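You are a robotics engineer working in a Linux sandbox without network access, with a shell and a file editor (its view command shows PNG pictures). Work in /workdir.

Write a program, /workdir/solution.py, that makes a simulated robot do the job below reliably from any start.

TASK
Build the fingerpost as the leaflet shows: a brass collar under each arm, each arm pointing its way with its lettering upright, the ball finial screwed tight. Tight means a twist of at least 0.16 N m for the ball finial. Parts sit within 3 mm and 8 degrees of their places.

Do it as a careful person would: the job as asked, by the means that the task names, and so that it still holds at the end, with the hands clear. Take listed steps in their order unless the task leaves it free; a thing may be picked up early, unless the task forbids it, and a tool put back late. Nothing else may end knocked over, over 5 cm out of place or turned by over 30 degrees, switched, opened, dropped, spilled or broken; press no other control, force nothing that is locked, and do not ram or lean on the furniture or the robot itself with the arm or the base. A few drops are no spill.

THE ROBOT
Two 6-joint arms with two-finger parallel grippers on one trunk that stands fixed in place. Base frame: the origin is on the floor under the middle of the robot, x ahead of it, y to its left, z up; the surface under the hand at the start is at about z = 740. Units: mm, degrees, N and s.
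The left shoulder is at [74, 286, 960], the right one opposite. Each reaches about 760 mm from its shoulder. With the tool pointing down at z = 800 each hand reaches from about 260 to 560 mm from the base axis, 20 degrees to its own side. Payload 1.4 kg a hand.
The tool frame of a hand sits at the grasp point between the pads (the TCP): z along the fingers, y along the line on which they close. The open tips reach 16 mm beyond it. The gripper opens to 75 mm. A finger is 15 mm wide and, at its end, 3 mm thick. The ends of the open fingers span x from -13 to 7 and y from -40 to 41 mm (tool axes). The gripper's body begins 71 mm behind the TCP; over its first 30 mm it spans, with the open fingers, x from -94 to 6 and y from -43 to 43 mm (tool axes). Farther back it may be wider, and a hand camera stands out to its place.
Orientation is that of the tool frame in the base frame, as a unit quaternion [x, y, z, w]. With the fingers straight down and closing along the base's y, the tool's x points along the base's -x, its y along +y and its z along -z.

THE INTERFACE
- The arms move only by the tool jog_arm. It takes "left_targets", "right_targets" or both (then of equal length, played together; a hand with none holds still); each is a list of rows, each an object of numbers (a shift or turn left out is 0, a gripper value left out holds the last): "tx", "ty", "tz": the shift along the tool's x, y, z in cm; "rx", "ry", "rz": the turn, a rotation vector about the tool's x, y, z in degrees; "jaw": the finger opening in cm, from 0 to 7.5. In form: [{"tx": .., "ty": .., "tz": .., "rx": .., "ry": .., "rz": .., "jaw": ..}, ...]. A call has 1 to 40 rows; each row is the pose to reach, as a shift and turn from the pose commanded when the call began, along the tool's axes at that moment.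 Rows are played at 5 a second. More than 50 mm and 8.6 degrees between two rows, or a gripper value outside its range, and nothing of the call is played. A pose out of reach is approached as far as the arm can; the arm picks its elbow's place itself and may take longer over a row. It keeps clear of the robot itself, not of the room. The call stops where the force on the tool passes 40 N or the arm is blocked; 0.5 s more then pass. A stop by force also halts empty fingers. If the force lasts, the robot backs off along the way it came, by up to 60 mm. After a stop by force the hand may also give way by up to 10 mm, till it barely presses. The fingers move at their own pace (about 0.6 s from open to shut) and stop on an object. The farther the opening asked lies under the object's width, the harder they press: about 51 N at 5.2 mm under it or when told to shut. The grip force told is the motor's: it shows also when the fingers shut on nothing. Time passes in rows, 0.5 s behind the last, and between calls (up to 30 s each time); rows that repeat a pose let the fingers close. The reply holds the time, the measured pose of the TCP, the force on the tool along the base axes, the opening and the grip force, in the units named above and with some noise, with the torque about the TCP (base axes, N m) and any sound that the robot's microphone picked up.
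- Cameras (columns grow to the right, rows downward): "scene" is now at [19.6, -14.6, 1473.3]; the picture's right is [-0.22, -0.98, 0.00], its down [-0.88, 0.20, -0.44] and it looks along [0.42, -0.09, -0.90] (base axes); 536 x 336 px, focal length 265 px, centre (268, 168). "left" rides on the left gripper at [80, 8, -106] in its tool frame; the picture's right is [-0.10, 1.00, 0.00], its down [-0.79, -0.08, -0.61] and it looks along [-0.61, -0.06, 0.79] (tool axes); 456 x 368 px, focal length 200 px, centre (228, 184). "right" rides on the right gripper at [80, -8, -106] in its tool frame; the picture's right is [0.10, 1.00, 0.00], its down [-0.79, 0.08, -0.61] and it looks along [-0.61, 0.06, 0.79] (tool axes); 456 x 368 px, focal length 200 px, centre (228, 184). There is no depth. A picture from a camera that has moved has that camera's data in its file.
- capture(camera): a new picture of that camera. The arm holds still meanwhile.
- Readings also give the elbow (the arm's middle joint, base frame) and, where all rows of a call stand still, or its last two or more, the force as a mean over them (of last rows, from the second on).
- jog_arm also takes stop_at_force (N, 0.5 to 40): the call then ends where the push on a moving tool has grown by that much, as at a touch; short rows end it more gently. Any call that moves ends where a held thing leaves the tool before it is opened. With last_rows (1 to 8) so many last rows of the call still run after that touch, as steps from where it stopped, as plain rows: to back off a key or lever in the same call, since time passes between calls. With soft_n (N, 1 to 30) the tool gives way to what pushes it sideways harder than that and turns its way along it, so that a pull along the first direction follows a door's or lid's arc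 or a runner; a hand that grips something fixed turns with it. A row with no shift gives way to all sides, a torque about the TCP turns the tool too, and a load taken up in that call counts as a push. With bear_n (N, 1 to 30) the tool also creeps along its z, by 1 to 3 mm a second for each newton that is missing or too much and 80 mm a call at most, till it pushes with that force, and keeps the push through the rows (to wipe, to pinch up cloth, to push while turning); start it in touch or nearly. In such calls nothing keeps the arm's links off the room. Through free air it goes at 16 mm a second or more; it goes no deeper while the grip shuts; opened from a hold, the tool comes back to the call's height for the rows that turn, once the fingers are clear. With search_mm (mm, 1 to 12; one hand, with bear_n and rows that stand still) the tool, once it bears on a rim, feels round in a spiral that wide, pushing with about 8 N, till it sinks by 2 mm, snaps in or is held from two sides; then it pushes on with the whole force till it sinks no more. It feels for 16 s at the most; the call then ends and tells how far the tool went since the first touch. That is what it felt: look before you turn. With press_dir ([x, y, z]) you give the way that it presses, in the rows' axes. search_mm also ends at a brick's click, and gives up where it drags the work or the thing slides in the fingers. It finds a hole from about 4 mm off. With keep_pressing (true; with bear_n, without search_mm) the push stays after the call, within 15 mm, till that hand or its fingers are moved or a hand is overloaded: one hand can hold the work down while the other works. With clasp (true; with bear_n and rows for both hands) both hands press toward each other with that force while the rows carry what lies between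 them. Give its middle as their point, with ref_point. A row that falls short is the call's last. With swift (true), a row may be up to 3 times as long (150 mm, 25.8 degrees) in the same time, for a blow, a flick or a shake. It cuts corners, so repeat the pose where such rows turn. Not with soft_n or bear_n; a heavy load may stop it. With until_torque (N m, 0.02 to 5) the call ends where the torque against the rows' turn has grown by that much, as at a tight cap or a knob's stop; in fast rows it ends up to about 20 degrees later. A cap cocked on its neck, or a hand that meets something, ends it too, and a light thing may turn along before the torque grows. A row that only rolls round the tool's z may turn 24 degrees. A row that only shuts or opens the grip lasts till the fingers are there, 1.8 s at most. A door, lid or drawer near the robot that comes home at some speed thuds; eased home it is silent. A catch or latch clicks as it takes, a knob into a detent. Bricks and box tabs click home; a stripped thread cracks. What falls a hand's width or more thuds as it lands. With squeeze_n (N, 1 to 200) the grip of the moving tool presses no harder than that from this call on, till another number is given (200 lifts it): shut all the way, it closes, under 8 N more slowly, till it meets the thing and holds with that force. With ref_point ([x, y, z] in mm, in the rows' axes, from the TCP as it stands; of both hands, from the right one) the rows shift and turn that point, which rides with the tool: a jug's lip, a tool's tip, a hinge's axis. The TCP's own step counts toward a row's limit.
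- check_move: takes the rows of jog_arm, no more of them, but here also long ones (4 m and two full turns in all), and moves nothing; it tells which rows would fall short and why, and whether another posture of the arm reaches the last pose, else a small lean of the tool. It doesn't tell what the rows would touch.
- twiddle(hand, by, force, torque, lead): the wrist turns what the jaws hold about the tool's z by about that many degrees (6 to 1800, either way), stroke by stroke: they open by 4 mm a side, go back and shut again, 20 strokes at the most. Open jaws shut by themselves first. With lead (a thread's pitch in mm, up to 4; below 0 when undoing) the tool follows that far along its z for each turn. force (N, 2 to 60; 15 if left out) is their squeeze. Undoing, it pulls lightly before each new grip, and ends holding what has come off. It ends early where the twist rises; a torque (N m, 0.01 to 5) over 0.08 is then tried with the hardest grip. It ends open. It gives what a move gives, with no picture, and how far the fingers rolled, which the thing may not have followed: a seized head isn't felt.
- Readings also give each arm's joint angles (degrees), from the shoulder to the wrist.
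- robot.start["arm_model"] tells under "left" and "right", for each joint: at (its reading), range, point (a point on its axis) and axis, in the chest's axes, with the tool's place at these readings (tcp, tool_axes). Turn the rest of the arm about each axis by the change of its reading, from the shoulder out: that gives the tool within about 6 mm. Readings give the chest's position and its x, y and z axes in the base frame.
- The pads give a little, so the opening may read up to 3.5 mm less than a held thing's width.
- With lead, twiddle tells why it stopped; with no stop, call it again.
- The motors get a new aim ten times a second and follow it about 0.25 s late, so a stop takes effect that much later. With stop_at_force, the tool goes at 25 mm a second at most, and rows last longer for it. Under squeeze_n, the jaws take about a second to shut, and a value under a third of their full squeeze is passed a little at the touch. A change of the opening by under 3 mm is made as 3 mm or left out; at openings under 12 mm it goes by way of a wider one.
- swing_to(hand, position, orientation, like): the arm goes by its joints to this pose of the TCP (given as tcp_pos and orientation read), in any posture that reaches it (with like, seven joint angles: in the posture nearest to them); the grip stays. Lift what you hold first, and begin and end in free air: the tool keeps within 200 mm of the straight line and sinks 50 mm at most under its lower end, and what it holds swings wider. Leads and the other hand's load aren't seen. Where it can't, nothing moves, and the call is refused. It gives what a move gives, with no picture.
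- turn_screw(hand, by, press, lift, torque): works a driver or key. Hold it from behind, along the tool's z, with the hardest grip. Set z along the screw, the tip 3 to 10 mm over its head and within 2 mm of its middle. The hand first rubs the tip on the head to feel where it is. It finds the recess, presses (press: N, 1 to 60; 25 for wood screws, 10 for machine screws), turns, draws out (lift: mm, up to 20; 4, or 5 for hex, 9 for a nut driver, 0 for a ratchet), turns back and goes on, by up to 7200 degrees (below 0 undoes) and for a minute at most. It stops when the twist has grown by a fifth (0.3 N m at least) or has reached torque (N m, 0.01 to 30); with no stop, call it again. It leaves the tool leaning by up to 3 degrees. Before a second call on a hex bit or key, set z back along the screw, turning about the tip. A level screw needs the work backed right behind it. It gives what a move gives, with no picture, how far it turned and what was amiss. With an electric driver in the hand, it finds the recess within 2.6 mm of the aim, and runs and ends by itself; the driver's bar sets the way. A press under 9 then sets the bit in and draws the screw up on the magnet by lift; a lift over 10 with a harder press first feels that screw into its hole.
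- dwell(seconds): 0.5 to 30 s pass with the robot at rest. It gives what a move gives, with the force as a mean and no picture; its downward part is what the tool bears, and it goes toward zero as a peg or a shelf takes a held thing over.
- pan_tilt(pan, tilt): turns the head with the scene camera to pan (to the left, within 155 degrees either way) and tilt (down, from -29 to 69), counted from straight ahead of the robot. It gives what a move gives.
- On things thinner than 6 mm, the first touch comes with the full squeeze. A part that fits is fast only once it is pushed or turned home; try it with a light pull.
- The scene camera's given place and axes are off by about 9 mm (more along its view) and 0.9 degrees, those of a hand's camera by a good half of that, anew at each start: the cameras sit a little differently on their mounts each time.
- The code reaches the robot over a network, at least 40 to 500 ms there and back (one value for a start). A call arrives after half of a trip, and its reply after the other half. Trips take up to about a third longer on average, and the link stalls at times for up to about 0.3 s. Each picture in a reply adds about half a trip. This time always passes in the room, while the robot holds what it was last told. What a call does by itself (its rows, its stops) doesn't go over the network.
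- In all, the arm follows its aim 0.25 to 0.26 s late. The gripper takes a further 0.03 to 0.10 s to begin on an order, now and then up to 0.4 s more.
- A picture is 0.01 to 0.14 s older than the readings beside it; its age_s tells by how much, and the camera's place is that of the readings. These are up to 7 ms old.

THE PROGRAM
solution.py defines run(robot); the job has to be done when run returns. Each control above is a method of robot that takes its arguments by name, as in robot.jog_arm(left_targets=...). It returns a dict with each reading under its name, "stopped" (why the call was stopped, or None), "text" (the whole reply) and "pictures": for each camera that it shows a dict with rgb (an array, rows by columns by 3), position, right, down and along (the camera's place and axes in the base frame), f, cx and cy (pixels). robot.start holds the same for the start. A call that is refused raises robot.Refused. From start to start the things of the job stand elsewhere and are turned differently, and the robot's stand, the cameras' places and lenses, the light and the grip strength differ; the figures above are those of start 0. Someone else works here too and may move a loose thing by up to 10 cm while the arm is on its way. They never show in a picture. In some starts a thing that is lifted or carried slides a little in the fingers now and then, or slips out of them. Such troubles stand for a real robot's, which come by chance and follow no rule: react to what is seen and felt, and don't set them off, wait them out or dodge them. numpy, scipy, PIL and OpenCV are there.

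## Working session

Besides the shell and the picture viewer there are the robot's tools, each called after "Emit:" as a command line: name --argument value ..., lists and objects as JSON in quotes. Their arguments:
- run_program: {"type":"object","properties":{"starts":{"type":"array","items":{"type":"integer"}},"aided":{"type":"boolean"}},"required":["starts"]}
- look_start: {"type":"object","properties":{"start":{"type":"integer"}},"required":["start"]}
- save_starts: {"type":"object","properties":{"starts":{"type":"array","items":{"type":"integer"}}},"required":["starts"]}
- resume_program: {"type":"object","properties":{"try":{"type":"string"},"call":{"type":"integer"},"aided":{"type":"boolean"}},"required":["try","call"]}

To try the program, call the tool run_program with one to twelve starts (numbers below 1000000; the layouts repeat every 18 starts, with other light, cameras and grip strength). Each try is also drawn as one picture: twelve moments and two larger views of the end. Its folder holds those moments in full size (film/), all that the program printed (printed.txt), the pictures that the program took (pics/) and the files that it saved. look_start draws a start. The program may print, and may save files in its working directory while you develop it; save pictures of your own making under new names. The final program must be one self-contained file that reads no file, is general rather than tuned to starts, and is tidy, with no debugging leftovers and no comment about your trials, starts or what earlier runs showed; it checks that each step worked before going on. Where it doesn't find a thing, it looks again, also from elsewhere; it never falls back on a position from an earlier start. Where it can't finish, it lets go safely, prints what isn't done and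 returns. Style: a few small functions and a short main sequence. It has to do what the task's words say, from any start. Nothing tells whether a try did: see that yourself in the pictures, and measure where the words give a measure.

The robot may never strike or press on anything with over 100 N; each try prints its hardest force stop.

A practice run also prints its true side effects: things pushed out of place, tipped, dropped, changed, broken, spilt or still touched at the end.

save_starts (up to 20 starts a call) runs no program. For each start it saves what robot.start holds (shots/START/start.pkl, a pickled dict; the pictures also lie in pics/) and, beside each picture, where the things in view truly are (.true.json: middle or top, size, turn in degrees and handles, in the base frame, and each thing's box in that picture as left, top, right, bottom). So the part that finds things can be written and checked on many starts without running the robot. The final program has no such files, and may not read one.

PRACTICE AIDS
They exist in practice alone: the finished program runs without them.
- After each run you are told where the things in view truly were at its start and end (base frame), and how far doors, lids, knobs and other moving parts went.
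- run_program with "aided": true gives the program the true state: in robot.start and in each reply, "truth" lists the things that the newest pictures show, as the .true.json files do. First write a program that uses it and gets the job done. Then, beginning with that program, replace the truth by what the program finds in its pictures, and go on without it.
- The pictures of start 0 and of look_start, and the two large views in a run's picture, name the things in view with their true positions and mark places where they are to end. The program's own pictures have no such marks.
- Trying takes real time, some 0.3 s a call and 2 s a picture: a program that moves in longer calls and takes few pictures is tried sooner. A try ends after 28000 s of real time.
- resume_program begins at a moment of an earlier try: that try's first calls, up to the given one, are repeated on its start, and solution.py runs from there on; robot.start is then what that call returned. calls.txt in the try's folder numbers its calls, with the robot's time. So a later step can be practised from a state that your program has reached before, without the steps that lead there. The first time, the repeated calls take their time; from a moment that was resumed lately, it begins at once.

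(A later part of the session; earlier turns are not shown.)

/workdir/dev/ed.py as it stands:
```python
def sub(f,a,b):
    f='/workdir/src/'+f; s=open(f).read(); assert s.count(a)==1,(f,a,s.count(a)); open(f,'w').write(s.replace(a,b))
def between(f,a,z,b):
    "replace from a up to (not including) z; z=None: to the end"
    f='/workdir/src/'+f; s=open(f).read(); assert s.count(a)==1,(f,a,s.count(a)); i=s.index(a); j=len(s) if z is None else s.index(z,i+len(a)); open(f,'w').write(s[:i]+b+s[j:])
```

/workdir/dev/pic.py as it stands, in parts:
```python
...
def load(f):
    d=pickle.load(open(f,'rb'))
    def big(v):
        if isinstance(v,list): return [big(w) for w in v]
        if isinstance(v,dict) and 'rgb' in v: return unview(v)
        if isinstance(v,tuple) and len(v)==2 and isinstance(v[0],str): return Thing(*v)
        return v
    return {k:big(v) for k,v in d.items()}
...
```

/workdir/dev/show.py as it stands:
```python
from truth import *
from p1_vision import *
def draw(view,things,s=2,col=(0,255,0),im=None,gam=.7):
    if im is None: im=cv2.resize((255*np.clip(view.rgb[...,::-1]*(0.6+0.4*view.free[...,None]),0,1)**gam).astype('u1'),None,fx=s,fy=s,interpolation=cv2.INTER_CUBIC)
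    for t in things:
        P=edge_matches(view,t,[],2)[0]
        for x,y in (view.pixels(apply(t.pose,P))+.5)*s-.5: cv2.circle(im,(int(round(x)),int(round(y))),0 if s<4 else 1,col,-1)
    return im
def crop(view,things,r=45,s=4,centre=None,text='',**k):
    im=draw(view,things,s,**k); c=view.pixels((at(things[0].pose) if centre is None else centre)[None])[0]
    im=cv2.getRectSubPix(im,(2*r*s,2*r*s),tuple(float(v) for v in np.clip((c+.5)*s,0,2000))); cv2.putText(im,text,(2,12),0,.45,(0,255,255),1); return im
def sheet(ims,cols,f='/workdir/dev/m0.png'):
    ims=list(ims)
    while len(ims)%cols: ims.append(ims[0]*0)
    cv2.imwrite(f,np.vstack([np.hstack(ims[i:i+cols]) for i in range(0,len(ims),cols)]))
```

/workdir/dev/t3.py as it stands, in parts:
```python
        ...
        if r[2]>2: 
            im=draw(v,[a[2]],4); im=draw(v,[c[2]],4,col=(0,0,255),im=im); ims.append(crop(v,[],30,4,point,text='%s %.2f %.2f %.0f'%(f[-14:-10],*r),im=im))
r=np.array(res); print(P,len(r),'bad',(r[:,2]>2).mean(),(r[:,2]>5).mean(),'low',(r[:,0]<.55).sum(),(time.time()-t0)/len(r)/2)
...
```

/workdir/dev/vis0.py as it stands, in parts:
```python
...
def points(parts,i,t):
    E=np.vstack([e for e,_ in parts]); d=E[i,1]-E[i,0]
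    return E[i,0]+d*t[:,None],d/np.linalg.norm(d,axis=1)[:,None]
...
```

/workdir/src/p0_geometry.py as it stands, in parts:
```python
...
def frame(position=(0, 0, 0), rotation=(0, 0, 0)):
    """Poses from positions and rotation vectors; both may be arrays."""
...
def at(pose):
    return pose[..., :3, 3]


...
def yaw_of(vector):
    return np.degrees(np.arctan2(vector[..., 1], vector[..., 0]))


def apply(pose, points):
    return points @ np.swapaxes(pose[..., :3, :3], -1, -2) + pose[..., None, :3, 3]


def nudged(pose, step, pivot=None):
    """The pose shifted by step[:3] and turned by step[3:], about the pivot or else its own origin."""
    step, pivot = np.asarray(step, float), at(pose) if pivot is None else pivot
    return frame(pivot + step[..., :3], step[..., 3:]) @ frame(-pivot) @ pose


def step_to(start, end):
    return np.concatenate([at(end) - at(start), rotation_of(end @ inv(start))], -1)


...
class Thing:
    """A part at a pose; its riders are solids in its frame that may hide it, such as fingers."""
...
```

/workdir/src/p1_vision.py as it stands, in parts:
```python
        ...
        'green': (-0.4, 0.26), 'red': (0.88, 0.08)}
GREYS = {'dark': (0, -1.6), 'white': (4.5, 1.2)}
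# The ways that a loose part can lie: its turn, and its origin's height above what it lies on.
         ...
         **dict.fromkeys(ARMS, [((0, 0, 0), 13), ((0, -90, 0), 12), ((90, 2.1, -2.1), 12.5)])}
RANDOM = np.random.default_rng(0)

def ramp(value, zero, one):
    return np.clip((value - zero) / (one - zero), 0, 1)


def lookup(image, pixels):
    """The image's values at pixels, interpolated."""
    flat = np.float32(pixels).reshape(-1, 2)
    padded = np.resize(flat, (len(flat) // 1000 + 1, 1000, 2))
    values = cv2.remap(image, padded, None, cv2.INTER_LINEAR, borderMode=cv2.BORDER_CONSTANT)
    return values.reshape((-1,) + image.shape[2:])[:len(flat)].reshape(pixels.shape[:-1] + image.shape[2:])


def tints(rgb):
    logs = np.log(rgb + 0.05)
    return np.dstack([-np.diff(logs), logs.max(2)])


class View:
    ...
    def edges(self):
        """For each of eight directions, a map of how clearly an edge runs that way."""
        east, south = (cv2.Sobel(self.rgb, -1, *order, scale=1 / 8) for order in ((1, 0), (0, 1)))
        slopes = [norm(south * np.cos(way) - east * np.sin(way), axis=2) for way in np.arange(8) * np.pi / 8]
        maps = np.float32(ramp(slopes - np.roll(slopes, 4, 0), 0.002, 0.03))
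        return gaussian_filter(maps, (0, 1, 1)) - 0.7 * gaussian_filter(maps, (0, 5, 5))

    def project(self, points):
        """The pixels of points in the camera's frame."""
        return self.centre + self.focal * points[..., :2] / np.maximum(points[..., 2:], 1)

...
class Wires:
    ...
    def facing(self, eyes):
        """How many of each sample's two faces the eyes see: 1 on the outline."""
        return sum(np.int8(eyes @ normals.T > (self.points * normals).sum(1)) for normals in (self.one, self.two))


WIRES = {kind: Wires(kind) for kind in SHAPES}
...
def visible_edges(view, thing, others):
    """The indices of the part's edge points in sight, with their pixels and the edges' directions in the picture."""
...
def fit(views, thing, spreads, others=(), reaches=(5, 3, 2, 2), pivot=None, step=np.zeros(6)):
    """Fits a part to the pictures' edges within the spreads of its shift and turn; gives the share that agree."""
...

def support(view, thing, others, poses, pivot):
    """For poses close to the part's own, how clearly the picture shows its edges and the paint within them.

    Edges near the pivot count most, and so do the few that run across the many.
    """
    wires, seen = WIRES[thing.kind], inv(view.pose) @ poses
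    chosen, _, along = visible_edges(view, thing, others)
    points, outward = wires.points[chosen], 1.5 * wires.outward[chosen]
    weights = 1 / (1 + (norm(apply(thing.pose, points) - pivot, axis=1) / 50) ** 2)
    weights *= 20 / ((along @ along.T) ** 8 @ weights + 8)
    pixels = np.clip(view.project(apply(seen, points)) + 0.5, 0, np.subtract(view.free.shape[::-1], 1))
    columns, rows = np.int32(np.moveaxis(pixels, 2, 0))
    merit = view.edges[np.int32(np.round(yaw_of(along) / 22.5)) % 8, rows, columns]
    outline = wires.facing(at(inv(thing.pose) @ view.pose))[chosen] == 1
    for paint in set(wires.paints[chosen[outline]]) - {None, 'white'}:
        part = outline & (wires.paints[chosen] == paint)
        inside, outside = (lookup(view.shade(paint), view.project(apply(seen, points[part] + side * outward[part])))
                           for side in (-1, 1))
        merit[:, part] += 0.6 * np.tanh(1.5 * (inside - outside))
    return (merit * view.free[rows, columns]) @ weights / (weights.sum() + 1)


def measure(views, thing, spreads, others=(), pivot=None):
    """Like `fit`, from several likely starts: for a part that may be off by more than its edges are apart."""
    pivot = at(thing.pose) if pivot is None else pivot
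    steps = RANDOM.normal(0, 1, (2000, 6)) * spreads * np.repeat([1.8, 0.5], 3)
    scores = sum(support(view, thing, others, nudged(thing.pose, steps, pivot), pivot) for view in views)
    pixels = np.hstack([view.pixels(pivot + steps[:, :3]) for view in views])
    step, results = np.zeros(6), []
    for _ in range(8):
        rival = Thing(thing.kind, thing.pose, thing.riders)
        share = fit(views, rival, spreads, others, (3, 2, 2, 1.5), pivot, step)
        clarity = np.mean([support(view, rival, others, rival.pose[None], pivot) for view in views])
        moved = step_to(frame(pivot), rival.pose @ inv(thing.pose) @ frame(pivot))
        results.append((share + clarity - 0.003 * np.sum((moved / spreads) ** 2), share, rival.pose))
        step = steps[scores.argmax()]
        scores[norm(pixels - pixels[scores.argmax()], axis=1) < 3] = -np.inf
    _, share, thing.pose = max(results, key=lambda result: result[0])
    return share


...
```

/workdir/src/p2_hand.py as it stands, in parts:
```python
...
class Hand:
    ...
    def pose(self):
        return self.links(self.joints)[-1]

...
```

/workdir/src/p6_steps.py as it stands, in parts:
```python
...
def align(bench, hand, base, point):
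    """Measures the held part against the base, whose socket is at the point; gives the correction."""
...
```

```bash
cd /workdir/dev; export OMP_NUM_THREADS=1; sed -n '/ 262 /,/ 345 /p' ../runs/038_start5/log.txt | grep -v route | cut -c1-150 | head -50; ls ../runs/038_start5/d | grep -E "02[6-9]|03[0-4]"; cat > t24.py <<'E'
from pic import *
import sys
ims=[]
for f in sys.argv[1:]:
    d=load('/workdir/runs/'+f)
    for v in d['views']:
        ims.append(crop(v,[d['base'],d['part']],r=75,s=4,centre=d['point']))
sheet(ims,2)
E
python t24.py 038_start5/d/0272_align.pkl
```

```text
0265_align.pkl
0272_align.pkl
0287_align.pkl
0302_align.pkl
0317_align.pkl
0333_align.pkl
0348_seat.pkl
```

View /workdir/dev/m0.png

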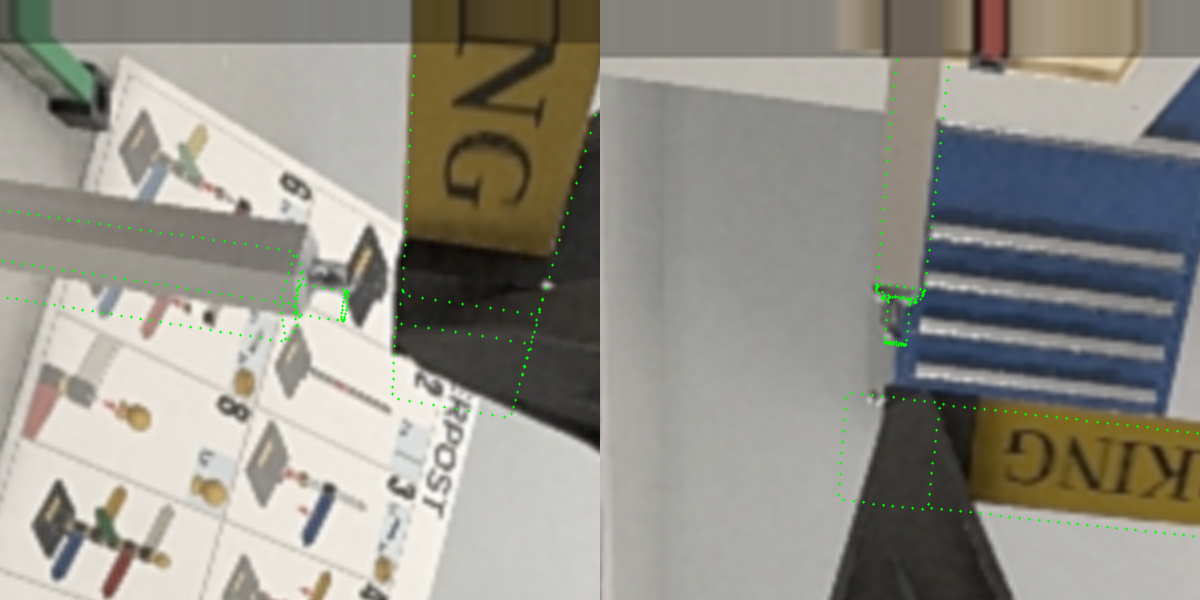

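```bash
cd /workdir/dev; export OMP_NUM_THREADS=1; grep -E "^ (26[0-9]|27[0-9]|33[0-9]|34[0-9]) " ../runs/038_start5/log.txt | grep -v route | cut -c1-150; cat > t25.py <<'E'
from pic import *
from p2_hand import *
import sys
d=load('/workdir/runs/'+sys.argv[1]); view=d['views'][0]; base,part,point=d['base'],d['part'],d['point']
others=[t for t in d['built'] if t.kind!='post']+[part]
spreads=np.array([3.5, 3.5, 2, 0.7, 0.7, 3]); thing=Thing('post',base.pose); pivot=point; views=[view]
steps = RANDOM.normal(0, 1, (2000, 6)) * spreads * np.repeat([1.8, 0.5], 3)
scores = sum(support(view, thing, others, nudged(thing.pose, steps, pivot), pivot) for view in views)
pixels = np.hstack([view.pixels(pivot + steps[:, :3]) for view in views])
step=np.zeros(6); ims=[]
for _ in range(8):
    rival = Thing(thing.kind, thing.pose, thing.riders)
    share = fit(views, rival, spreads, others, (3, 2, 2, 1.5), pivot, step)
    clarity = np.mean([support(view, rival, others, rival.pose[None], pivot) for view in views])
    moved = step_to(frame(pivot), rival.pose @ inv(thing.pose) @ frame(pivot))
    print(step,moved,'%.2f %.2f %.3f'%(share,clarity,0.003 * np.sum((moved / spreads) ** 2)))
    ims.append(crop(view,[rival],r=50,s=3,centre=point,text='%.2f %.2f'%(share,clarity)))
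    step = steps[scores.argmax()]
    scores[norm(pixels - pixels[scores.argmax()], axis=1) < 3] = -np.inf
sheet(ims,4)
E
python t25.py 038_start5/d/0272_align.pkl
```

```text
 265  484s   views (38, 197, 6.6) (92, 237, 4.1) own -4.0 
 265  484s   base post 0.9 [-3.4  5.6  1.8  0.4  0.4  0.5] 
 265  484s   base post 0.79 [-10.2  -1.6  -3.   -0.    0.2   1.3] 
 265  484s   part yellow 0.65 [ 8.6  2.8  3.3 -0.5 -0.  -0.2] REL [12.6  5.   1.8] true [-3. -1. 36.] 
 272  498s   views (38, 197, 6.6) (92, 237, 4.1) own -2.0 
 272  498s   base post 0.92 [-2.1  4.7  1.7  0.4  0.3  0.3] 
 272  498s   base post 0.79 [-10.3  -1.3  -3.   -0.    0.3   1.2] 
 272  498s   part yellow 0.57 [ 0.3 -0.5 -3.6  0.1  2.   0.4] REL [12.8  4.3 -0.1] true [-12.  -3.  35.] 
 279  505s   at rim [ 3.6 -2.   7.3 -1.  -1.7 -0.1] [ 3.3 -5.9  6.8] 
 333  575s   views (62, 287, 4.7) (92, 237, 4.0) own -5.0 
 333  575s   base post 0.78 [-0.8  1.6  0.4  0.   0.1 -0.2] 
 333  575s   base post 0.9 [-0.7  1.2 -0.2 -0.1 -0.3  1.8] 
 333  575s   part yellow 0.84 [-1.5 -5.6  0.5  0.7 -0.7 -2.7] REL [ 2.   1.7 -0.9] true [-3.1 -8.1 38. ] 
 340  582s   at rim [-0.4  1.5  1.  -0.1 -0.1  2.3] [ 6.  -6.3  2.5] 
 341  584s   pressed [-0.4  2.1 -8.7 -0.3 -0.3  2.1] [-5.5  5.6 -5.3] 
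 343  592s   lowered [ 1.1  1.3  2.8  0.1 -0.3  0.5] [-5.7  7.  -3.1] 
 348  602s   seat yellow 0.83 0.83 [ 0.3  0.5 -1.2 -0.2 -0.3 -2.8] ERR [ 0.9 -0.6  0.5] 1.6
 348  602s CHECKPOINT 8 cpu 108 
[0. 0. 0. 0. 0. 0.] [ 1.9 -0.8  1.   0.2  0.2  0.8] 0.48 0.19 0.002
[ 2.3  8.3 -0.1  0.4  0.5  1.7] [-2.1  4.7  1.7  0.4  0.3  0.3] 0.92 0.41 0.010
[-8.8  0.7  0.9 -0.2 -0.3  2.8] [-2.9  4.  -0.8  0.4  0.3  0.2] 0.85 0.31 0.008
[ 0.4  8.1  8.6  0.3 -0.1  1.1] [-1.   5.6  8.8  0.3  0.4  0.3] 0.84 0.30 0.068
[-4.7 12.8  0.4  0.1 -0.  -1. ] [-9.3  8.8  1.1  0.3  0.5 -5.7] 0.61 0.32 0.054
[-8.4 12.1  0.3 -0.1 -0.2  0.6] [-9.5  8.7  1.1  0.3  0.5 -5.5] 0.59 0.32 0.054
[10.2 24.9  6.1  0.3  0.1  3.1] [-5.  11.8  8.5  0.4  0.5  0.2] 0.48 0.19 0.096
[ 8.   1.3  0.7 -0.2  0.1 -0.4] [ 3.9 -2.3  1.6  0.3  0.2 -0.2] 0.58 0.24 0.008
```

View /workdir/dev/m0.png

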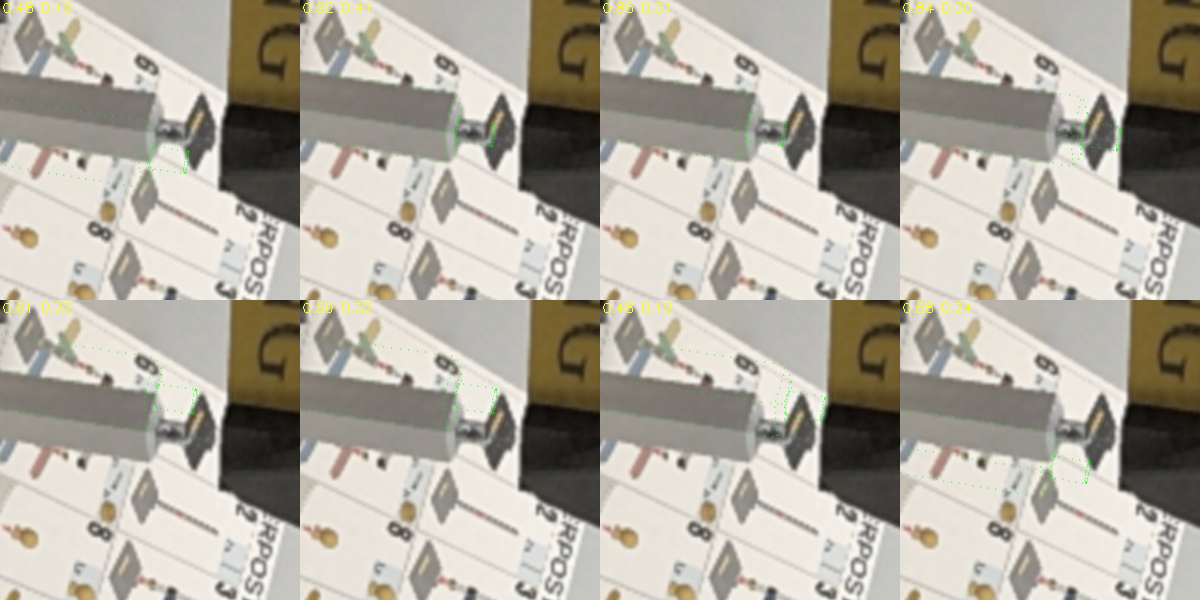

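```bash
cd /workdir/dev; export OMP_NUM_THREADS=1; sed -i "s/view=d\['views'\]\[0\]/view=d['views'][int(sys.argv[2])]/; s/r=50,s=3/r=37,s=4/" t25.py; python t25.py 038_start5/d/0272_align.pkl 1
```

```text
[0. 0. 0. 0. 0. 0.] [ 1.2  0.4 -0.5 -0.  -0.2  1.3] 0.78 0.25 0.001
[-10.6  -0.8  -5.7  -0.   -0.3  -0.6] [-10.5  -2.9  -5.8  -0.    0.    1.1] 0.76 0.32 0.055
[-9.8 -7.8 -1.7 -0.2 -0.5 -0.6] [-10.3  -1.3  -3.   -0.    0.3   1.3] 0.80 0.32 0.034
[ 1.7 -9.3 -0.3  0.2  0.2  1.1] [ 1.5 -1.3 -1.8  0.  -0.1  0.4] 0.76 0.26 0.003
[-12.1   3.2   6.7  -0.3  -0.    2. ] [-10.6   1.3   6.8  -0.    0.    1.1] 0.74 0.31 0.063
[-10.5   7.9   3.5   0.    0.7   0.4] [-10.5   0.5   3.9  -0.    0.2   1.2] 0.75 0.29 0.039
[ 1.9 -9.5  2.3 -0.1  0.1 -0.5] [ 1.3  0.4 -0.4 -0.  -0.2  1.2] 0.74 0.25 0.001
[-9.7 12.3  7.   0.3  0.1 -0.8] [-10.6   1.3   6.8  -0.    0.    1.1] 0.74 0.31 0.063
```

View /workdir/dev/m0.png

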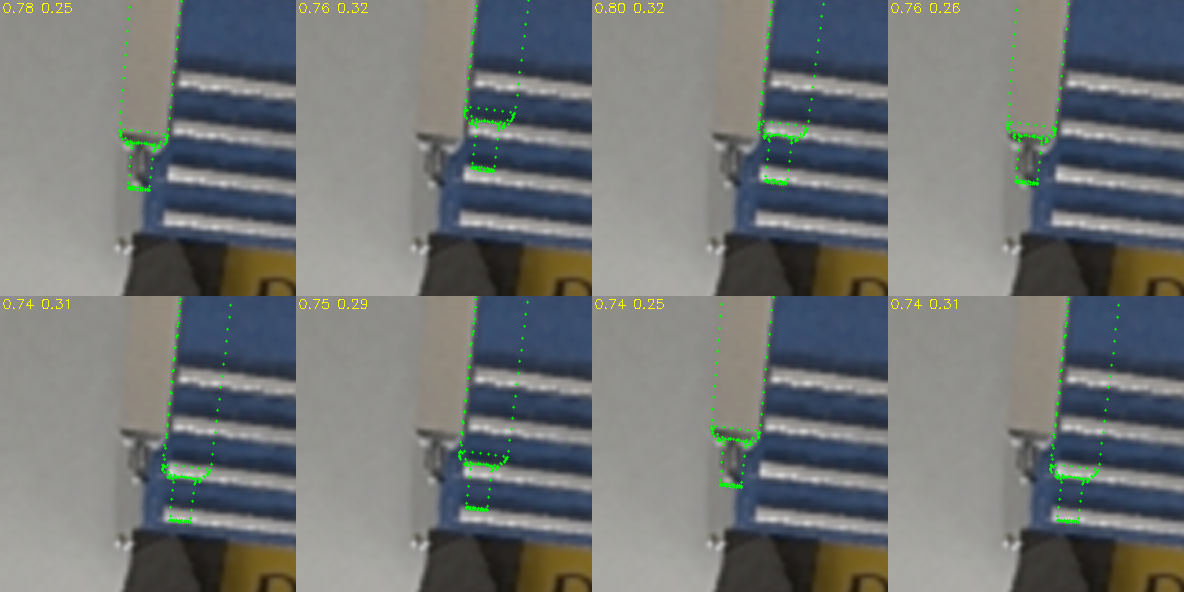

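```bash
cd /workdir/dev; cat > t26.py <<'E'
import glob,re,numpy as np
for kind in('post','foot','white'):
    R=[]
    for f in glob.glob('/workdir/runs/03[4-8]*/log.txt'):
        for l in open(f):
            if ' base '+kind in l:
                v=np.array(re.findall(r'\[([-0-9. e+]+)\]',l)[0].split(),float); R.append((np.hypot(*v[:2]),abs(v[2]),f.split('/')[3],l.strip()))
    a=np.array([r[:2] for r in R]); print(kind,len(R),np.percentile(a,[50,90,99],axis=0).round(1).T.tolist())
    for r in sorted(R,key=lambda r:-np.hypot(r[0],r[1]*1.5))[:14 if kind=='post' else 4]: print('   ',r[2],r[3])
E
python t26.py
```

```text
post 596 [[2.7, 5.1, 9.4], [1.7, 4.0, 5.8]]
    038_start17 264  549s   base post 0.75 [-10.9   0.2   4.5  -0.    0.3   0.8]
    038_start17 258  534s   base post 0.78 [-11.2  -2.2  -3.1  -0.    0.2   1.1]
    038_start5 287  520s   base post 0.8 [-11.   -1.3  -2.5  -0.    0.3   1. ]
    038_start5 302  542s   base post 0.78 [-10.8  -1.5  -2.2  -0.    0.2   1.3]
    038_start5 272  498s   base post 0.79 [-10.3  -1.3  -3.   -0.    0.3   1.2]
    038_start5 265  484s   base post 0.79 [-10.2  -1.6  -3.   -0.    0.2   1.3]
    036_start0 299  522s   base post 0.92 [ 0.5 -4.2  6.8 -0.1  0.4 -0.6]
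    036_start9 283  554s   base post 0.88 [ 4.   0.9  6.8 -0.   0.2  0.6]
    038_start13 320  591s   base post 0.84 [ 4.3 -2.8  6.  -0.6  0.6 -0.4]
    036_start0 220  385s   base post 0.89 [ 3.6  1.1  6.4 -1.4  1.3 -0.6]
    038_start12 318  648s   base post 0.85 [-0.6 -6.8  5.1 -0.   0.1 -0.1]
    038_start12 422  846s   base post 0.83 [ 1.2 -5.5  5.4 -0.4  0.4  0.2]
    036_start0 383  657s   base post 0.86 [-1.6 -3.1  6.  -0.1  0.3 -0.4]
    038_start4 544 1032s   base post 0.79 [ 0.5  5.   5.4 -0.1 -0.   0.7]
foot 100 [[3.4, 4.7, 5.6], [0.9, 2.6, 3.5]]
    036_start3 101  192s   base foot 0.84 [-5.3 -4.7  1.2  0.9 -0.3 -0.1]
    036_start11 100  195s   base foot 0.9 [-0.4 -0.3  4.7 -0.3  0.2  0.9]
    038_start12 103  197s   base foot 0.84 [ 0.3 -3.9  3.1 -0.6  0.4 -0.3]
    035_start1 231  412s   base foot 0.89 [-3.3  4.3  1.7 -0.1  0.2 -0.5]
white 58 [[3.1, 5.5, 6.8], [0.7, 2.5, 4.2]]
    036_start0 568 1001s   base white 0.78 [ 0.3 -1.8  4.8 -0.3  0.1 -0.1]
    036_start9 624 1197s   base white 0.88 [-4.5 -5.1  1.7 -0.  -0.2 -0.9]
    038_start10 582 1075s   base white 0.82 [-3.  -6.  -1.4 -0.4 -1.6 -1.9]
    038_start16 669 1261s   base white 0.86 [ 1.  -6.7  0.3 -0.1 -0.4  0.4]
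```

```bash
cd /workdir/dev; export OMP_NUM_THREADS=1; cat > e1.py <<'E'
from ed import *
sub('p1_vision.py',"GREYS = {'dark': (0, -1.6), 'white': (4.5, 1.2)}","GREYS = {'dark': (0, -1.6), 'white': (4.5, 1.2), 'grey': (2.5, 0)}")
sub('p1_vision.py',"""    for paint in set(wires.paints[chosen[outline]]) - {None, 'white'}:
        part = outline & (wires.paints[chosen] == paint)
        inside, outside = (lookup(view.shade(paint), view.project(apply(seen, points[part] + side * outward[part])))
                           for side in (-1, 1))
""","""    for paint in set(wires.paints[chosen[outline]]) - {None}:
        part, shade = outline & (wires.paints[chosen] == paint), view.shade(paint.replace('white', 'grey'))
        inside, outside = (lookup(shade, view.project(apply(seen, points[part] + side * outward[part])))
                           for side in (-1, 1))
""")
E
python e1.py; cat > t27.py <<'E'
from pic import *
from p2_hand import *
import p1_vision as V,sys,time
fs=sorted(glob.glob('/workdir/runs/03[68]*/d/*align.pkl'))[int(sys.argv[1])::2]
n=0;t0=time.time()
for f in fs:
    d=load(f); base,part,point=d['base'],d['part'],d['point']
    if base.kind not in('post','white'): continue
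    others=[t for t in d['built'] if t.kind!=base.kind]+[part]
    for i,v in enumerate(d['views']):
        r=[]
        for w in (0,2.5):
            V.GREYS['grey']=(w,0); v.shades={}; V.RANDOM=np.random.default_rng(1)
            seen=Thing(base.kind,base.pose); s=measure([v],seen,[3.5,3.5,2,.7,.7,3],others,point)
            r.append((s,step_to(frame(point), seen.pose @ inv(base.pose) @ frame(point))[:3]))
        n+=1
        if norm(np.diff(v.pixels(point+np.array([r[0][1],r[1][1]])),axis=0))>1.5 or norm(r[1][1])>8.5: print(f[14:],i,base.kind,*['%.2f %s'%x for x in r],flush=True)
    if time.time()-t0>540: print('cut at',f); break
print(n)
E
python t27.py 0 > o0.txt & python t27.py 1 > o1.txt; wait; cat o0.txt o1.txt
```

```text
036_start17/d/0277_align.pkl 1 post 0.73 [-7.5 -1.7 -2.2] 0.78 [4.1 1.  1.4]
038_start17/d/0264_align.pkl 1 post 0.74 [-11.   -3.7  -5.4] 0.73 [1.  1.  1.2]
038_start4/d/0261_align.pkl 1 post 0.77 [-10.   -1.9  -2.4] 0.78 [2.  1.7 3.2]
038_start5/d/0272_align.pkl 1 post 0.82 [-10.3  -1.3  -3. ] 0.79 [-10.4  -1.4  -3. ]
038_start5/d/0302_align.pkl 1 post 0.76 [-10.8  -1.5  -2.2] 0.79 [-10.7  -1.4  -2.2]
250
036_start2/d/0445_align.pkl 0 post 0.80 [0.8 2.1 1.7] 0.79 [-1.   1.9 -0. ]
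038_start17/d/0258_align.pkl 1 post 0.78 [-11.2  -2.2  -3.1] 0.77 [0.7 0.8 0.6]
038_start4/d/0255_align.pkl 1 post 0.74 [-9.3 -0.5 -1. ] 0.70 [ 2.9 -0.5  1.6]
038_start4/d/0268_align.pkl 1 post 0.79 [-9.4 -1.9 -2. ] 0.78 [ 2.9 -0.   1. ]
038_start5/d/0265_align.pkl 1 post 0.80 [-10.2  -1.7  -2.9] 0.80 [-10.2  -1.7  -2.9]
038_start5/d/0287_align.pkl 1 post 0.81 [-11.   -1.2  -2.5] 0.81 [-11.   -1.2  -2.5]
038_start8/d/0328_align.pkl 0 post 0.81 [-1.3  2.9 -0.3] 0.80 [0.9 3.  1.1]
238
```

```bash
cd /workdir/dev; export OMP_NUM_THREADS=1; cat > t28.py <<'E'
from pic import *
from p2_hand import *
np.set_printoptions(precision=2)
for f in ('038_start5/d/0272','038_start17/d/0264','038_start4/d/0261'):
    d=load('/workdir/runs/%s_align.pkl'%f); v=d['views'][1]; p=d['point']-30*Z
    print(f,lookup(np.float32(norm(v.tints[...,:2],axis=2)),v.pixels(p+np.outer(np.arange(-20,21,4),X))))
S=[]
for f in sorted(glob.glob('/workdir/runs/03[68]*/d/*align.pkl'))[::4]:
    d=load(f)
    if d['base'].kind=='post':
        for v in d['views']: S.append(np.median(lookup(np.float32(norm(v.tints[...,:2],axis=2)),v.pixels(d['point']-np.outer(range(5,30,2),Z)))))
print(np.percentile(S,[10,50,75,90,97,100]))
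E
python t28.py
```

```text
038_start5/d/0272 [0.56 0.59 0.6  0.59 0.05 0.09 0.07 0.01 0.04 0.04 0.03]
038_start17/d/0264 [0.52 0.52 0.52 0.51 0.02 0.06 0.05 0.01 0.02 0.02 0.01]
038_start4/d/0261 [0.52 0.53 0.56 0.57 0.12 0.07 0.06 0.03 0.04 0.03 0.04]
[0.01 0.05 0.09 0.14 0.17 0.34]
```

```bash
cd /workdir/dev; export OMP_NUM_THREADS=1; python t25.py 038_start5/d/0272_align.pkl 1;  python t25.py 038_start17/d/0264_align.pkl 1
```

```text
[0. 0. 0. 0. 0. 0.] [ 1.2  0.4 -0.5 -0.  -0.2  1.3] 0.78 0.30 0.001
[ 1.7 -9.3 -0.3  0.2  0.2  1.1] [ 1.5 -1.3 -1.8  0.  -0.1  0.4] 0.76 0.30 0.003
[-10.9   2.9  -3.7   0.5   0.7   1.1] [-10.4  -1.5  -3.   -0.    0.2   1.3] 0.81 0.33 0.034
[-12.1   3.2   6.7  -0.3  -0.    2. ] [-10.6   1.3   6.8  -0.    0.    1.1] 0.74 0.31 0.063
[ 1.9 -9.5  2.3 -0.1  0.1 -0.5] [ 1.3  0.4 -0.4 -0.  -0.2  1.2] 0.74 0.30 0.001
[-9.8 -4.1 -5.1  0.3 -0.5 -2.8] [-10.5  -2.9  -5.8  -0.    0.1   1.2] 0.77 0.28 0.055
[-9.7 12.3  7.   0.3  0.1 -0.8] [-10.6   1.3   6.8  -0.    0.    1.1] 0.74 0.31 0.063
[-15.9   6.    6.7   0.2  -0.3  -0.7] [-14.3   0.8   6.9  -0.    0.2   0.3] 0.53 0.19 0.086
[0. 0. 0. 0. 0. 0.] [ 1.  -0.4 -0.7 -0.   0.1 -0. ] 0.69 0.29 0.001
[ 1.4  0.6  0.  -0.5 -0.  -0.4] [ 1.1 -0.5 -0.6 -0.   0.1 -0.1] 0.72 0.29 0.001
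[-9.2  5.4  6.7 -0.3 -0.  -1. ] [-10.9   1.3   7.5  -0.    0.4   0.6] 0.72 0.32 0.073
[-10.2   2.3  -4.1  -0.1  -0.3   1. ] [-10.8  -2.3  -2.6  -0.    0.3   0.5] 0.72 0.29 0.036
[-12.9   6.6   6.2   0.5  -0.4   0.7] [-11.    1.    7.6  -0.    0.2   0.6] 0.72 0.32 0.073
[-16.1 -12.4  -1.4  -0.4   0.5   0.2] [-17.3  -3.2  -2.4  -0.    0.   -0.2] 0.61 0.19 0.080
[-13.4  10.6  -7.    0.1   0.4   1.9] [-11.   -3.8  -5.4   0.    0.1   1. ] 0.75 0.27 0.055
[-8.9  3.4 -7.1 -0.3 -0.1 -2. ] [-11.   -3.8  -5.3   0.    0.1   1. ] 0.77 0.27 0.055
```

```bash
cd /workdir/dev; export OMP_NUM_THREADS=1; cat > e1.py <<'E'
from ed import *
sub('p1_vision.py',"GREYS = {'dark': (0, -1.6), 'white': (4.5, 1.2), 'grey': (2.5, 0)}","GREYS = {'dark': (0, -1.6), 'white': (4.5, 1.2)}")
between('p1_vision.py',"        part, shade = outline & (wires.paints[chosen] == paint), view","    return (merit * view.free","""        part = outline & (wires.paints[chosen] == paint)
        rims = np.array([view.project(apply(seen, points[part] + side * outward[part])) for side in (-1, 1)])
        if paint == 'white':  # lighter or darker than what is behind it, but without colour
            merit[:, part] -= WW[0] * ramp(norm(lookup(view.tints, rims[0])[..., :2], axis=2), 0.15, 0.4)
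        else:
            merit[:, part] += 0.6 * np.tanh(1.5 * np.subtract(*lookup(view.shade(paint), rims)))
""")
sub('p1_vision.py',"RANDOM = np","WW = [0.8]\nRANDOM = np")
E
python e1.py; python t25.py 038_start5/d/0272_align.pkl 1; sed -i "s/for w in (0,2.5)/for w in (0,.8)/; s/V.GREYS\['grey'\]=(w,0); v.shades={}/V.WW[0]=w/" t27.py; python t27.py 0 > o0.txt & python t27.py 1 > o1.txt; wait; cat o0.txt o1.txt
```

```text
[0. 0. 0. 0. 0. 0.] [ 1.2  0.4 -0.5 -0.  -0.2  1.3] 0.78 0.25 0.001
[ 1.7 -9.3 -0.3  0.2  0.2  1.1] [ 1.5 -1.3 -1.8  0.  -0.1  0.4] 0.76 0.26 0.003
[-10.2   2.3  -4.1  -0.1  -0.3   1. ] [-10.3  -1.3  -3.   -0.    0.3   1.3] 0.82 0.27 0.034
[ 1.9 -9.5  2.3 -0.1  0.1 -0.5] [ 1.3  0.4 -0.4 -0.  -0.2  1.2] 0.74 0.25 0.001
[-12.1   3.2   6.7  -0.3  -0.    2. ] [-10.6   1.3   6.8  -0.    0.    1.1] 0.74 0.23 0.063
[-8.9  3.4 -7.1 -0.3 -0.1 -2. ] [-10.5  -2.9  -5.8  -0.    0.    1.1] 0.77 0.20 0.055
[ 4.5  8.5 -1.9 -0.3 -0.   0. ] [ 1.5 -0.2 -1.3  0.  -0.1  0.3] 0.75 0.26 0.002
[ 2.1 -1.7 -4.2 -0.3 -0.1 -1.3] [ 1.5 -1.3 -1.8  0.  -0.   0.3] 0.76 0.26 0.003
036_start17/d/0277_align.pkl 1 post 0.73 [-7.5 -1.7 -2.2] 0.77 [4.1 1.  1.4]
038_start17/d/0264_align.pkl 1 post 0.74 [-11.   -3.7  -5.4] 0.73 [1.  1.  1.2]
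038_start17/d/0285_align.pkl 1 post 0.96 [-0.1 -2.8 -0. ] 0.76 [0.9 2.  0.5]
038_start4/d/0261_align.pkl 1 post 0.77 [-10.   -1.9  -2.4] 0.78 [2.  1.7 3.2]
038_start5/d/0272_align.pkl 1 post 0.82 [-10.3  -1.3  -3. ] 0.82 [-10.3  -1.3  -3. ]
038_start5/d/0302_align.pkl 1 post 0.76 [-10.8  -1.5  -2.2] 0.79 [-10.7  -1.4  -2.2]
250
038_start17/d/0258_align.pkl 1 post 0.78 [-11.2  -2.2  -3.1] 0.78 [0.7 0.8 0.6]
038_start4/d/0255_align.pkl 1 post 0.74 [-9.3 -0.5 -1. ] 0.70 [ 2.9 -0.6  1.5]
038_start4/d/0268_align.pkl 1 post 0.79 [-9.4 -1.9 -2. ] 0.78 [ 2.9 -0.   1. ]
038_start5/d/0265_align.pkl 1 post 0.80 [-10.2  -1.7  -2.9] 0.80 [-10.2  -1.6  -3. ]
038_start5/d/0287_align.pkl 1 post 0.81 [-11.   -1.2  -2.5] 0.81 [ 0.9 -1.1 -1.8]
238
```

```bash
cd /workdir/dev; export OMP_NUM_THREADS=1; cat > e1.py <<'E'
from ed import *
between('p1_vision.py',"def support(","def measure(",'''def support(view, thing, others, poses, pivot):
    """For poses close to the part's own, how clearly the picture shows its edges and the paint within them.

    Edges near the pivot count most, and so do the few that run across the many.
    """
    wires, seen = WIRES[thing.kind], inv(view.pose) @ poses
    chosen, _, along = visible_edges(view, thing, others)
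    points, outward = wires.points[chosen], 1.5 * wires.outward[chosen]
    nearness = 1 / (1 + (norm(apply(thing.pose, points) - pivot, axis=1) / 50) ** 2)
    weights = 20 * nearness / ((along @ along.T) ** 8 @ nearness + 8)
    pixels = np.clip(view.project(apply(seen, points)) + 0.5, 0, np.subtract(view.free.shape[::-1], 1))
    columns, rows = np.int32(np.moveaxis(pixels, 2, 0))
    merit, stains = view.edges[np.int32(np.round(yaw_of(along) / 22.5)) % 8, rows, columns], 0
    outline = wires.facing(at(inv(thing.pose) @ view.pose))[chosen] == 1
    for paint in set(wires.paints[chosen[outline]]) - {None}:
        part = outline & (wires.paints[chosen] == paint)
        if paint == 'white':  # it may be lighter or darker than what is behind it, but it has no colour
            inside = lookup(view.tints, view.project(apply(seen, points[part] - 3 * outward[part])))
            stains = ramp(norm(inside[..., :2], axis=2), 0.25, 0.5) @ nearness[part] / nearness[part].sum()
        else:
            inside, outside = (lookup(view.shade(paint), view.project(apply(seen, points[part] + side * outward[part])))
                               for side in (-1, 1))
            merit[:, part] += 0.6 * np.tanh(1.5 * (inside - outside))
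    return (merit * view.free[rows, columns]) @ weights / (weights.sum() + 1) - WW[0] * stains


''')
E
python e1.py; sed -i 's/WW = \[0.8\]/WW = [0.6]/' ../src/p1_vision.py;  python t25.py 038_start5/d/0272_align.pkl 1; sed -i "s/for w in (0,.8)/for w in (0,.6)/" t27.py; python t27.py 0 > o0.txt & python t27.py 1 > o1.txt; wait; cat o0.txt o1.txt
```

```text
[0. 0. 0. 0. 0. 0.] [ 1.2  0.4 -0.5 -0.  -0.2  1.3] 0.78 0.25 0.001
[ 1.7 -9.3 -0.3  0.2  0.2  1.1] [ 1.5 -1.3 -1.8  0.  -0.1  0.4] 0.76 0.26 0.003
[ 1.9 -9.5  2.3 -0.1  0.1 -0.5] [ 1.3  0.4 -0.4 -0.  -0.2  1.2] 0.74 0.25 0.001
[ 2.1 -8.1  8.5 -0.   0.8 -1.3] [ 1.7  2.5  8.  -0.   0.1 -0.6] 0.54 0.17 0.050
[ 4.5  8.5 -1.9 -0.3 -0.   0. ] [ 1.5 -0.2 -1.3  0.  -0.1  0.3] 0.75 0.26 0.002
[ 2.6  3.3 11.3 -0.9 -0.3  2.9] [ 1.6  1.7  9.1 -0.   0.  -0.3] 0.64 0.17 0.064
[ 2.1 -1.7 -4.2 -0.3 -0.1 -1.3] [ 1.5 -1.3 -1.8  0.  -0.   0.3] 0.76 0.26 0.003
[ 1.4  1.9 -8.6  0.   0.1 -1.4] [ 1.3 -3.3 -8.   0.  -0.2  1. ] 0.45 0.14 0.051
036_start15/d/0238_align.pkl 1 post 0.74 [ 2.7 -1.5 -0.4] 0.76 [2.4 0.1 0.8]
036_start17/d/0277_align.pkl 1 post 0.73 [-7.5 -1.7 -2.2] 0.77 [4.1 1.  1.4]
038_start17/d/0264_align.pkl 1 post 0.74 [-11.   -3.7  -5.4] 0.73 [1.  1.  1.2]
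038_start17/d/0285_align.pkl 1 post 0.96 [-0.1 -2.8 -0. ] 0.76 [0.9 2.  0.5]
038_start4/d/0261_align.pkl 1 post 0.77 [-10.   -1.9  -2.4] 0.78 [2.  1.7 3.2]
038_start5/d/0272_align.pkl 1 post 0.82 [-10.3  -1.3  -3. ] 0.78 [ 1.2  0.4 -0.5]
038_start5/d/0302_align.pkl 1 post 0.76 [-10.8  -1.5  -2.2] 0.76 [0.9 0.7 0.6]
250
036_start2/d/0363_align.pkl 0 post 0.85 [1.5 1.4 0.4] 0.89 [1.7 3.2 2.1]
038_start17/d/0258_align.pkl 1 post 0.78 [-11.2  -2.2  -3.1] 0.78 [0.7 0.8 0.6]
038_start4/d/0255_align.pkl 1 post 0.74 [-9.3 -0.5 -1. ] 0.83 [2.7 2.2 2.7]
038_start4/d/0268_align.pkl 1 post 0.79 [-9.4 -1.9 -2. ] 0.78 [ 2.9 -0.   1. ]
038_start5/d/0265_align.pkl 1 post 0.80 [-10.2  -1.7  -2.9] 0.74 [ 1.4  1.2 -0.4]
038_start5/d/0287_align.pkl 1 post 0.81 [-11.   -1.2  -2.5] 0.81 [ 0.9 -1.1 -1.8]
238
```

```bash
cd /workdir/dev; export OMP_NUM_THREADS=1; python t25.py 038_start17/d/0285_align.pkl 1; grep -A6 "^ 28[45] " ../runs/038_start17/log.txt | cut -c1-150 | head -8
```

```text
[0. 0. 0. 0. 0. 0.] [-0.5 -2.6 -0.1  0.7 -0.  -3.3] 0.92 -0.10 0.008
[ 4.6  2.6 -2.2  0.3 -0.2 -0.9] [ 1.   2.   0.5  0.8 -0.  -1.5] 0.75 0.33 0.006
[-11.6   2.7   0.5   0.1  -0.1  -0.4] [-6.9  2.4 -2.8  0.7 -0.  -1.5] 0.71 0.21 0.023
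[ 5.4  2.2 -5.9  0.2 -0.4 -0.7] [-0.6  2.1 -0.2  0.8 -0.  -1.5] 0.73 0.21 0.006
[ -1.9   2.7 -11.2   0.3   0.1  -1.6] [-7.1  2.3 -2.8  0.8 -0.  -1.4] 0.71 0.22 0.024
[-3.8  2.4 -2.6  0.5  0.1 -1.5] [-3.2  2.2 -1.4  0.8 -0.  -1.4] 0.73 0.14 0.009
[15.8  1.6 -0.6  0.4  0.  -1.5] [ 5.7  1.9  2.5  0.8 -0.  -1.6] 0.63 0.13 0.018
[-4.7  1.3  5.9  0.7  0.3 -1.5] [ 0.9  2.   0.5  0.8 -0.  -1.4] 0.76 0.33 0.006
 284  576s   views (77, 237, 4.2) own -6.0 
 285  576s   base post 0.79 [-0.9 -0.2 -1.   0.   0.  -0.1] 
 285  576s   base post 0.96 [-0.1 -2.8 -0.   0.8 -0.  -3.8] 
 285  576s   part yellow 0.68 [ 0.5  0.4  2.1  0.7 -5.4 -3.1] REL [-0.7  3.4  1.6] true [-0.1 -5.1 31. ] 
 292  585s   at rim [ 3.9 -2.6  9.1 -1.2 -1.3 -0.2] [-1.1 -0.4  7.1] 
 293  588s   pressed [ 6.1 -5.4  8.4 -2.4 -2.9 -0. ] [-5.1  5.1  6.9] 
 301  597s   views (62, 287, 4.3) (92, 237, 3.6) own -3.0 
 301  597s   base post 0.81 [-0.7  2.2  1.2  0.   0.   0.1] 
```

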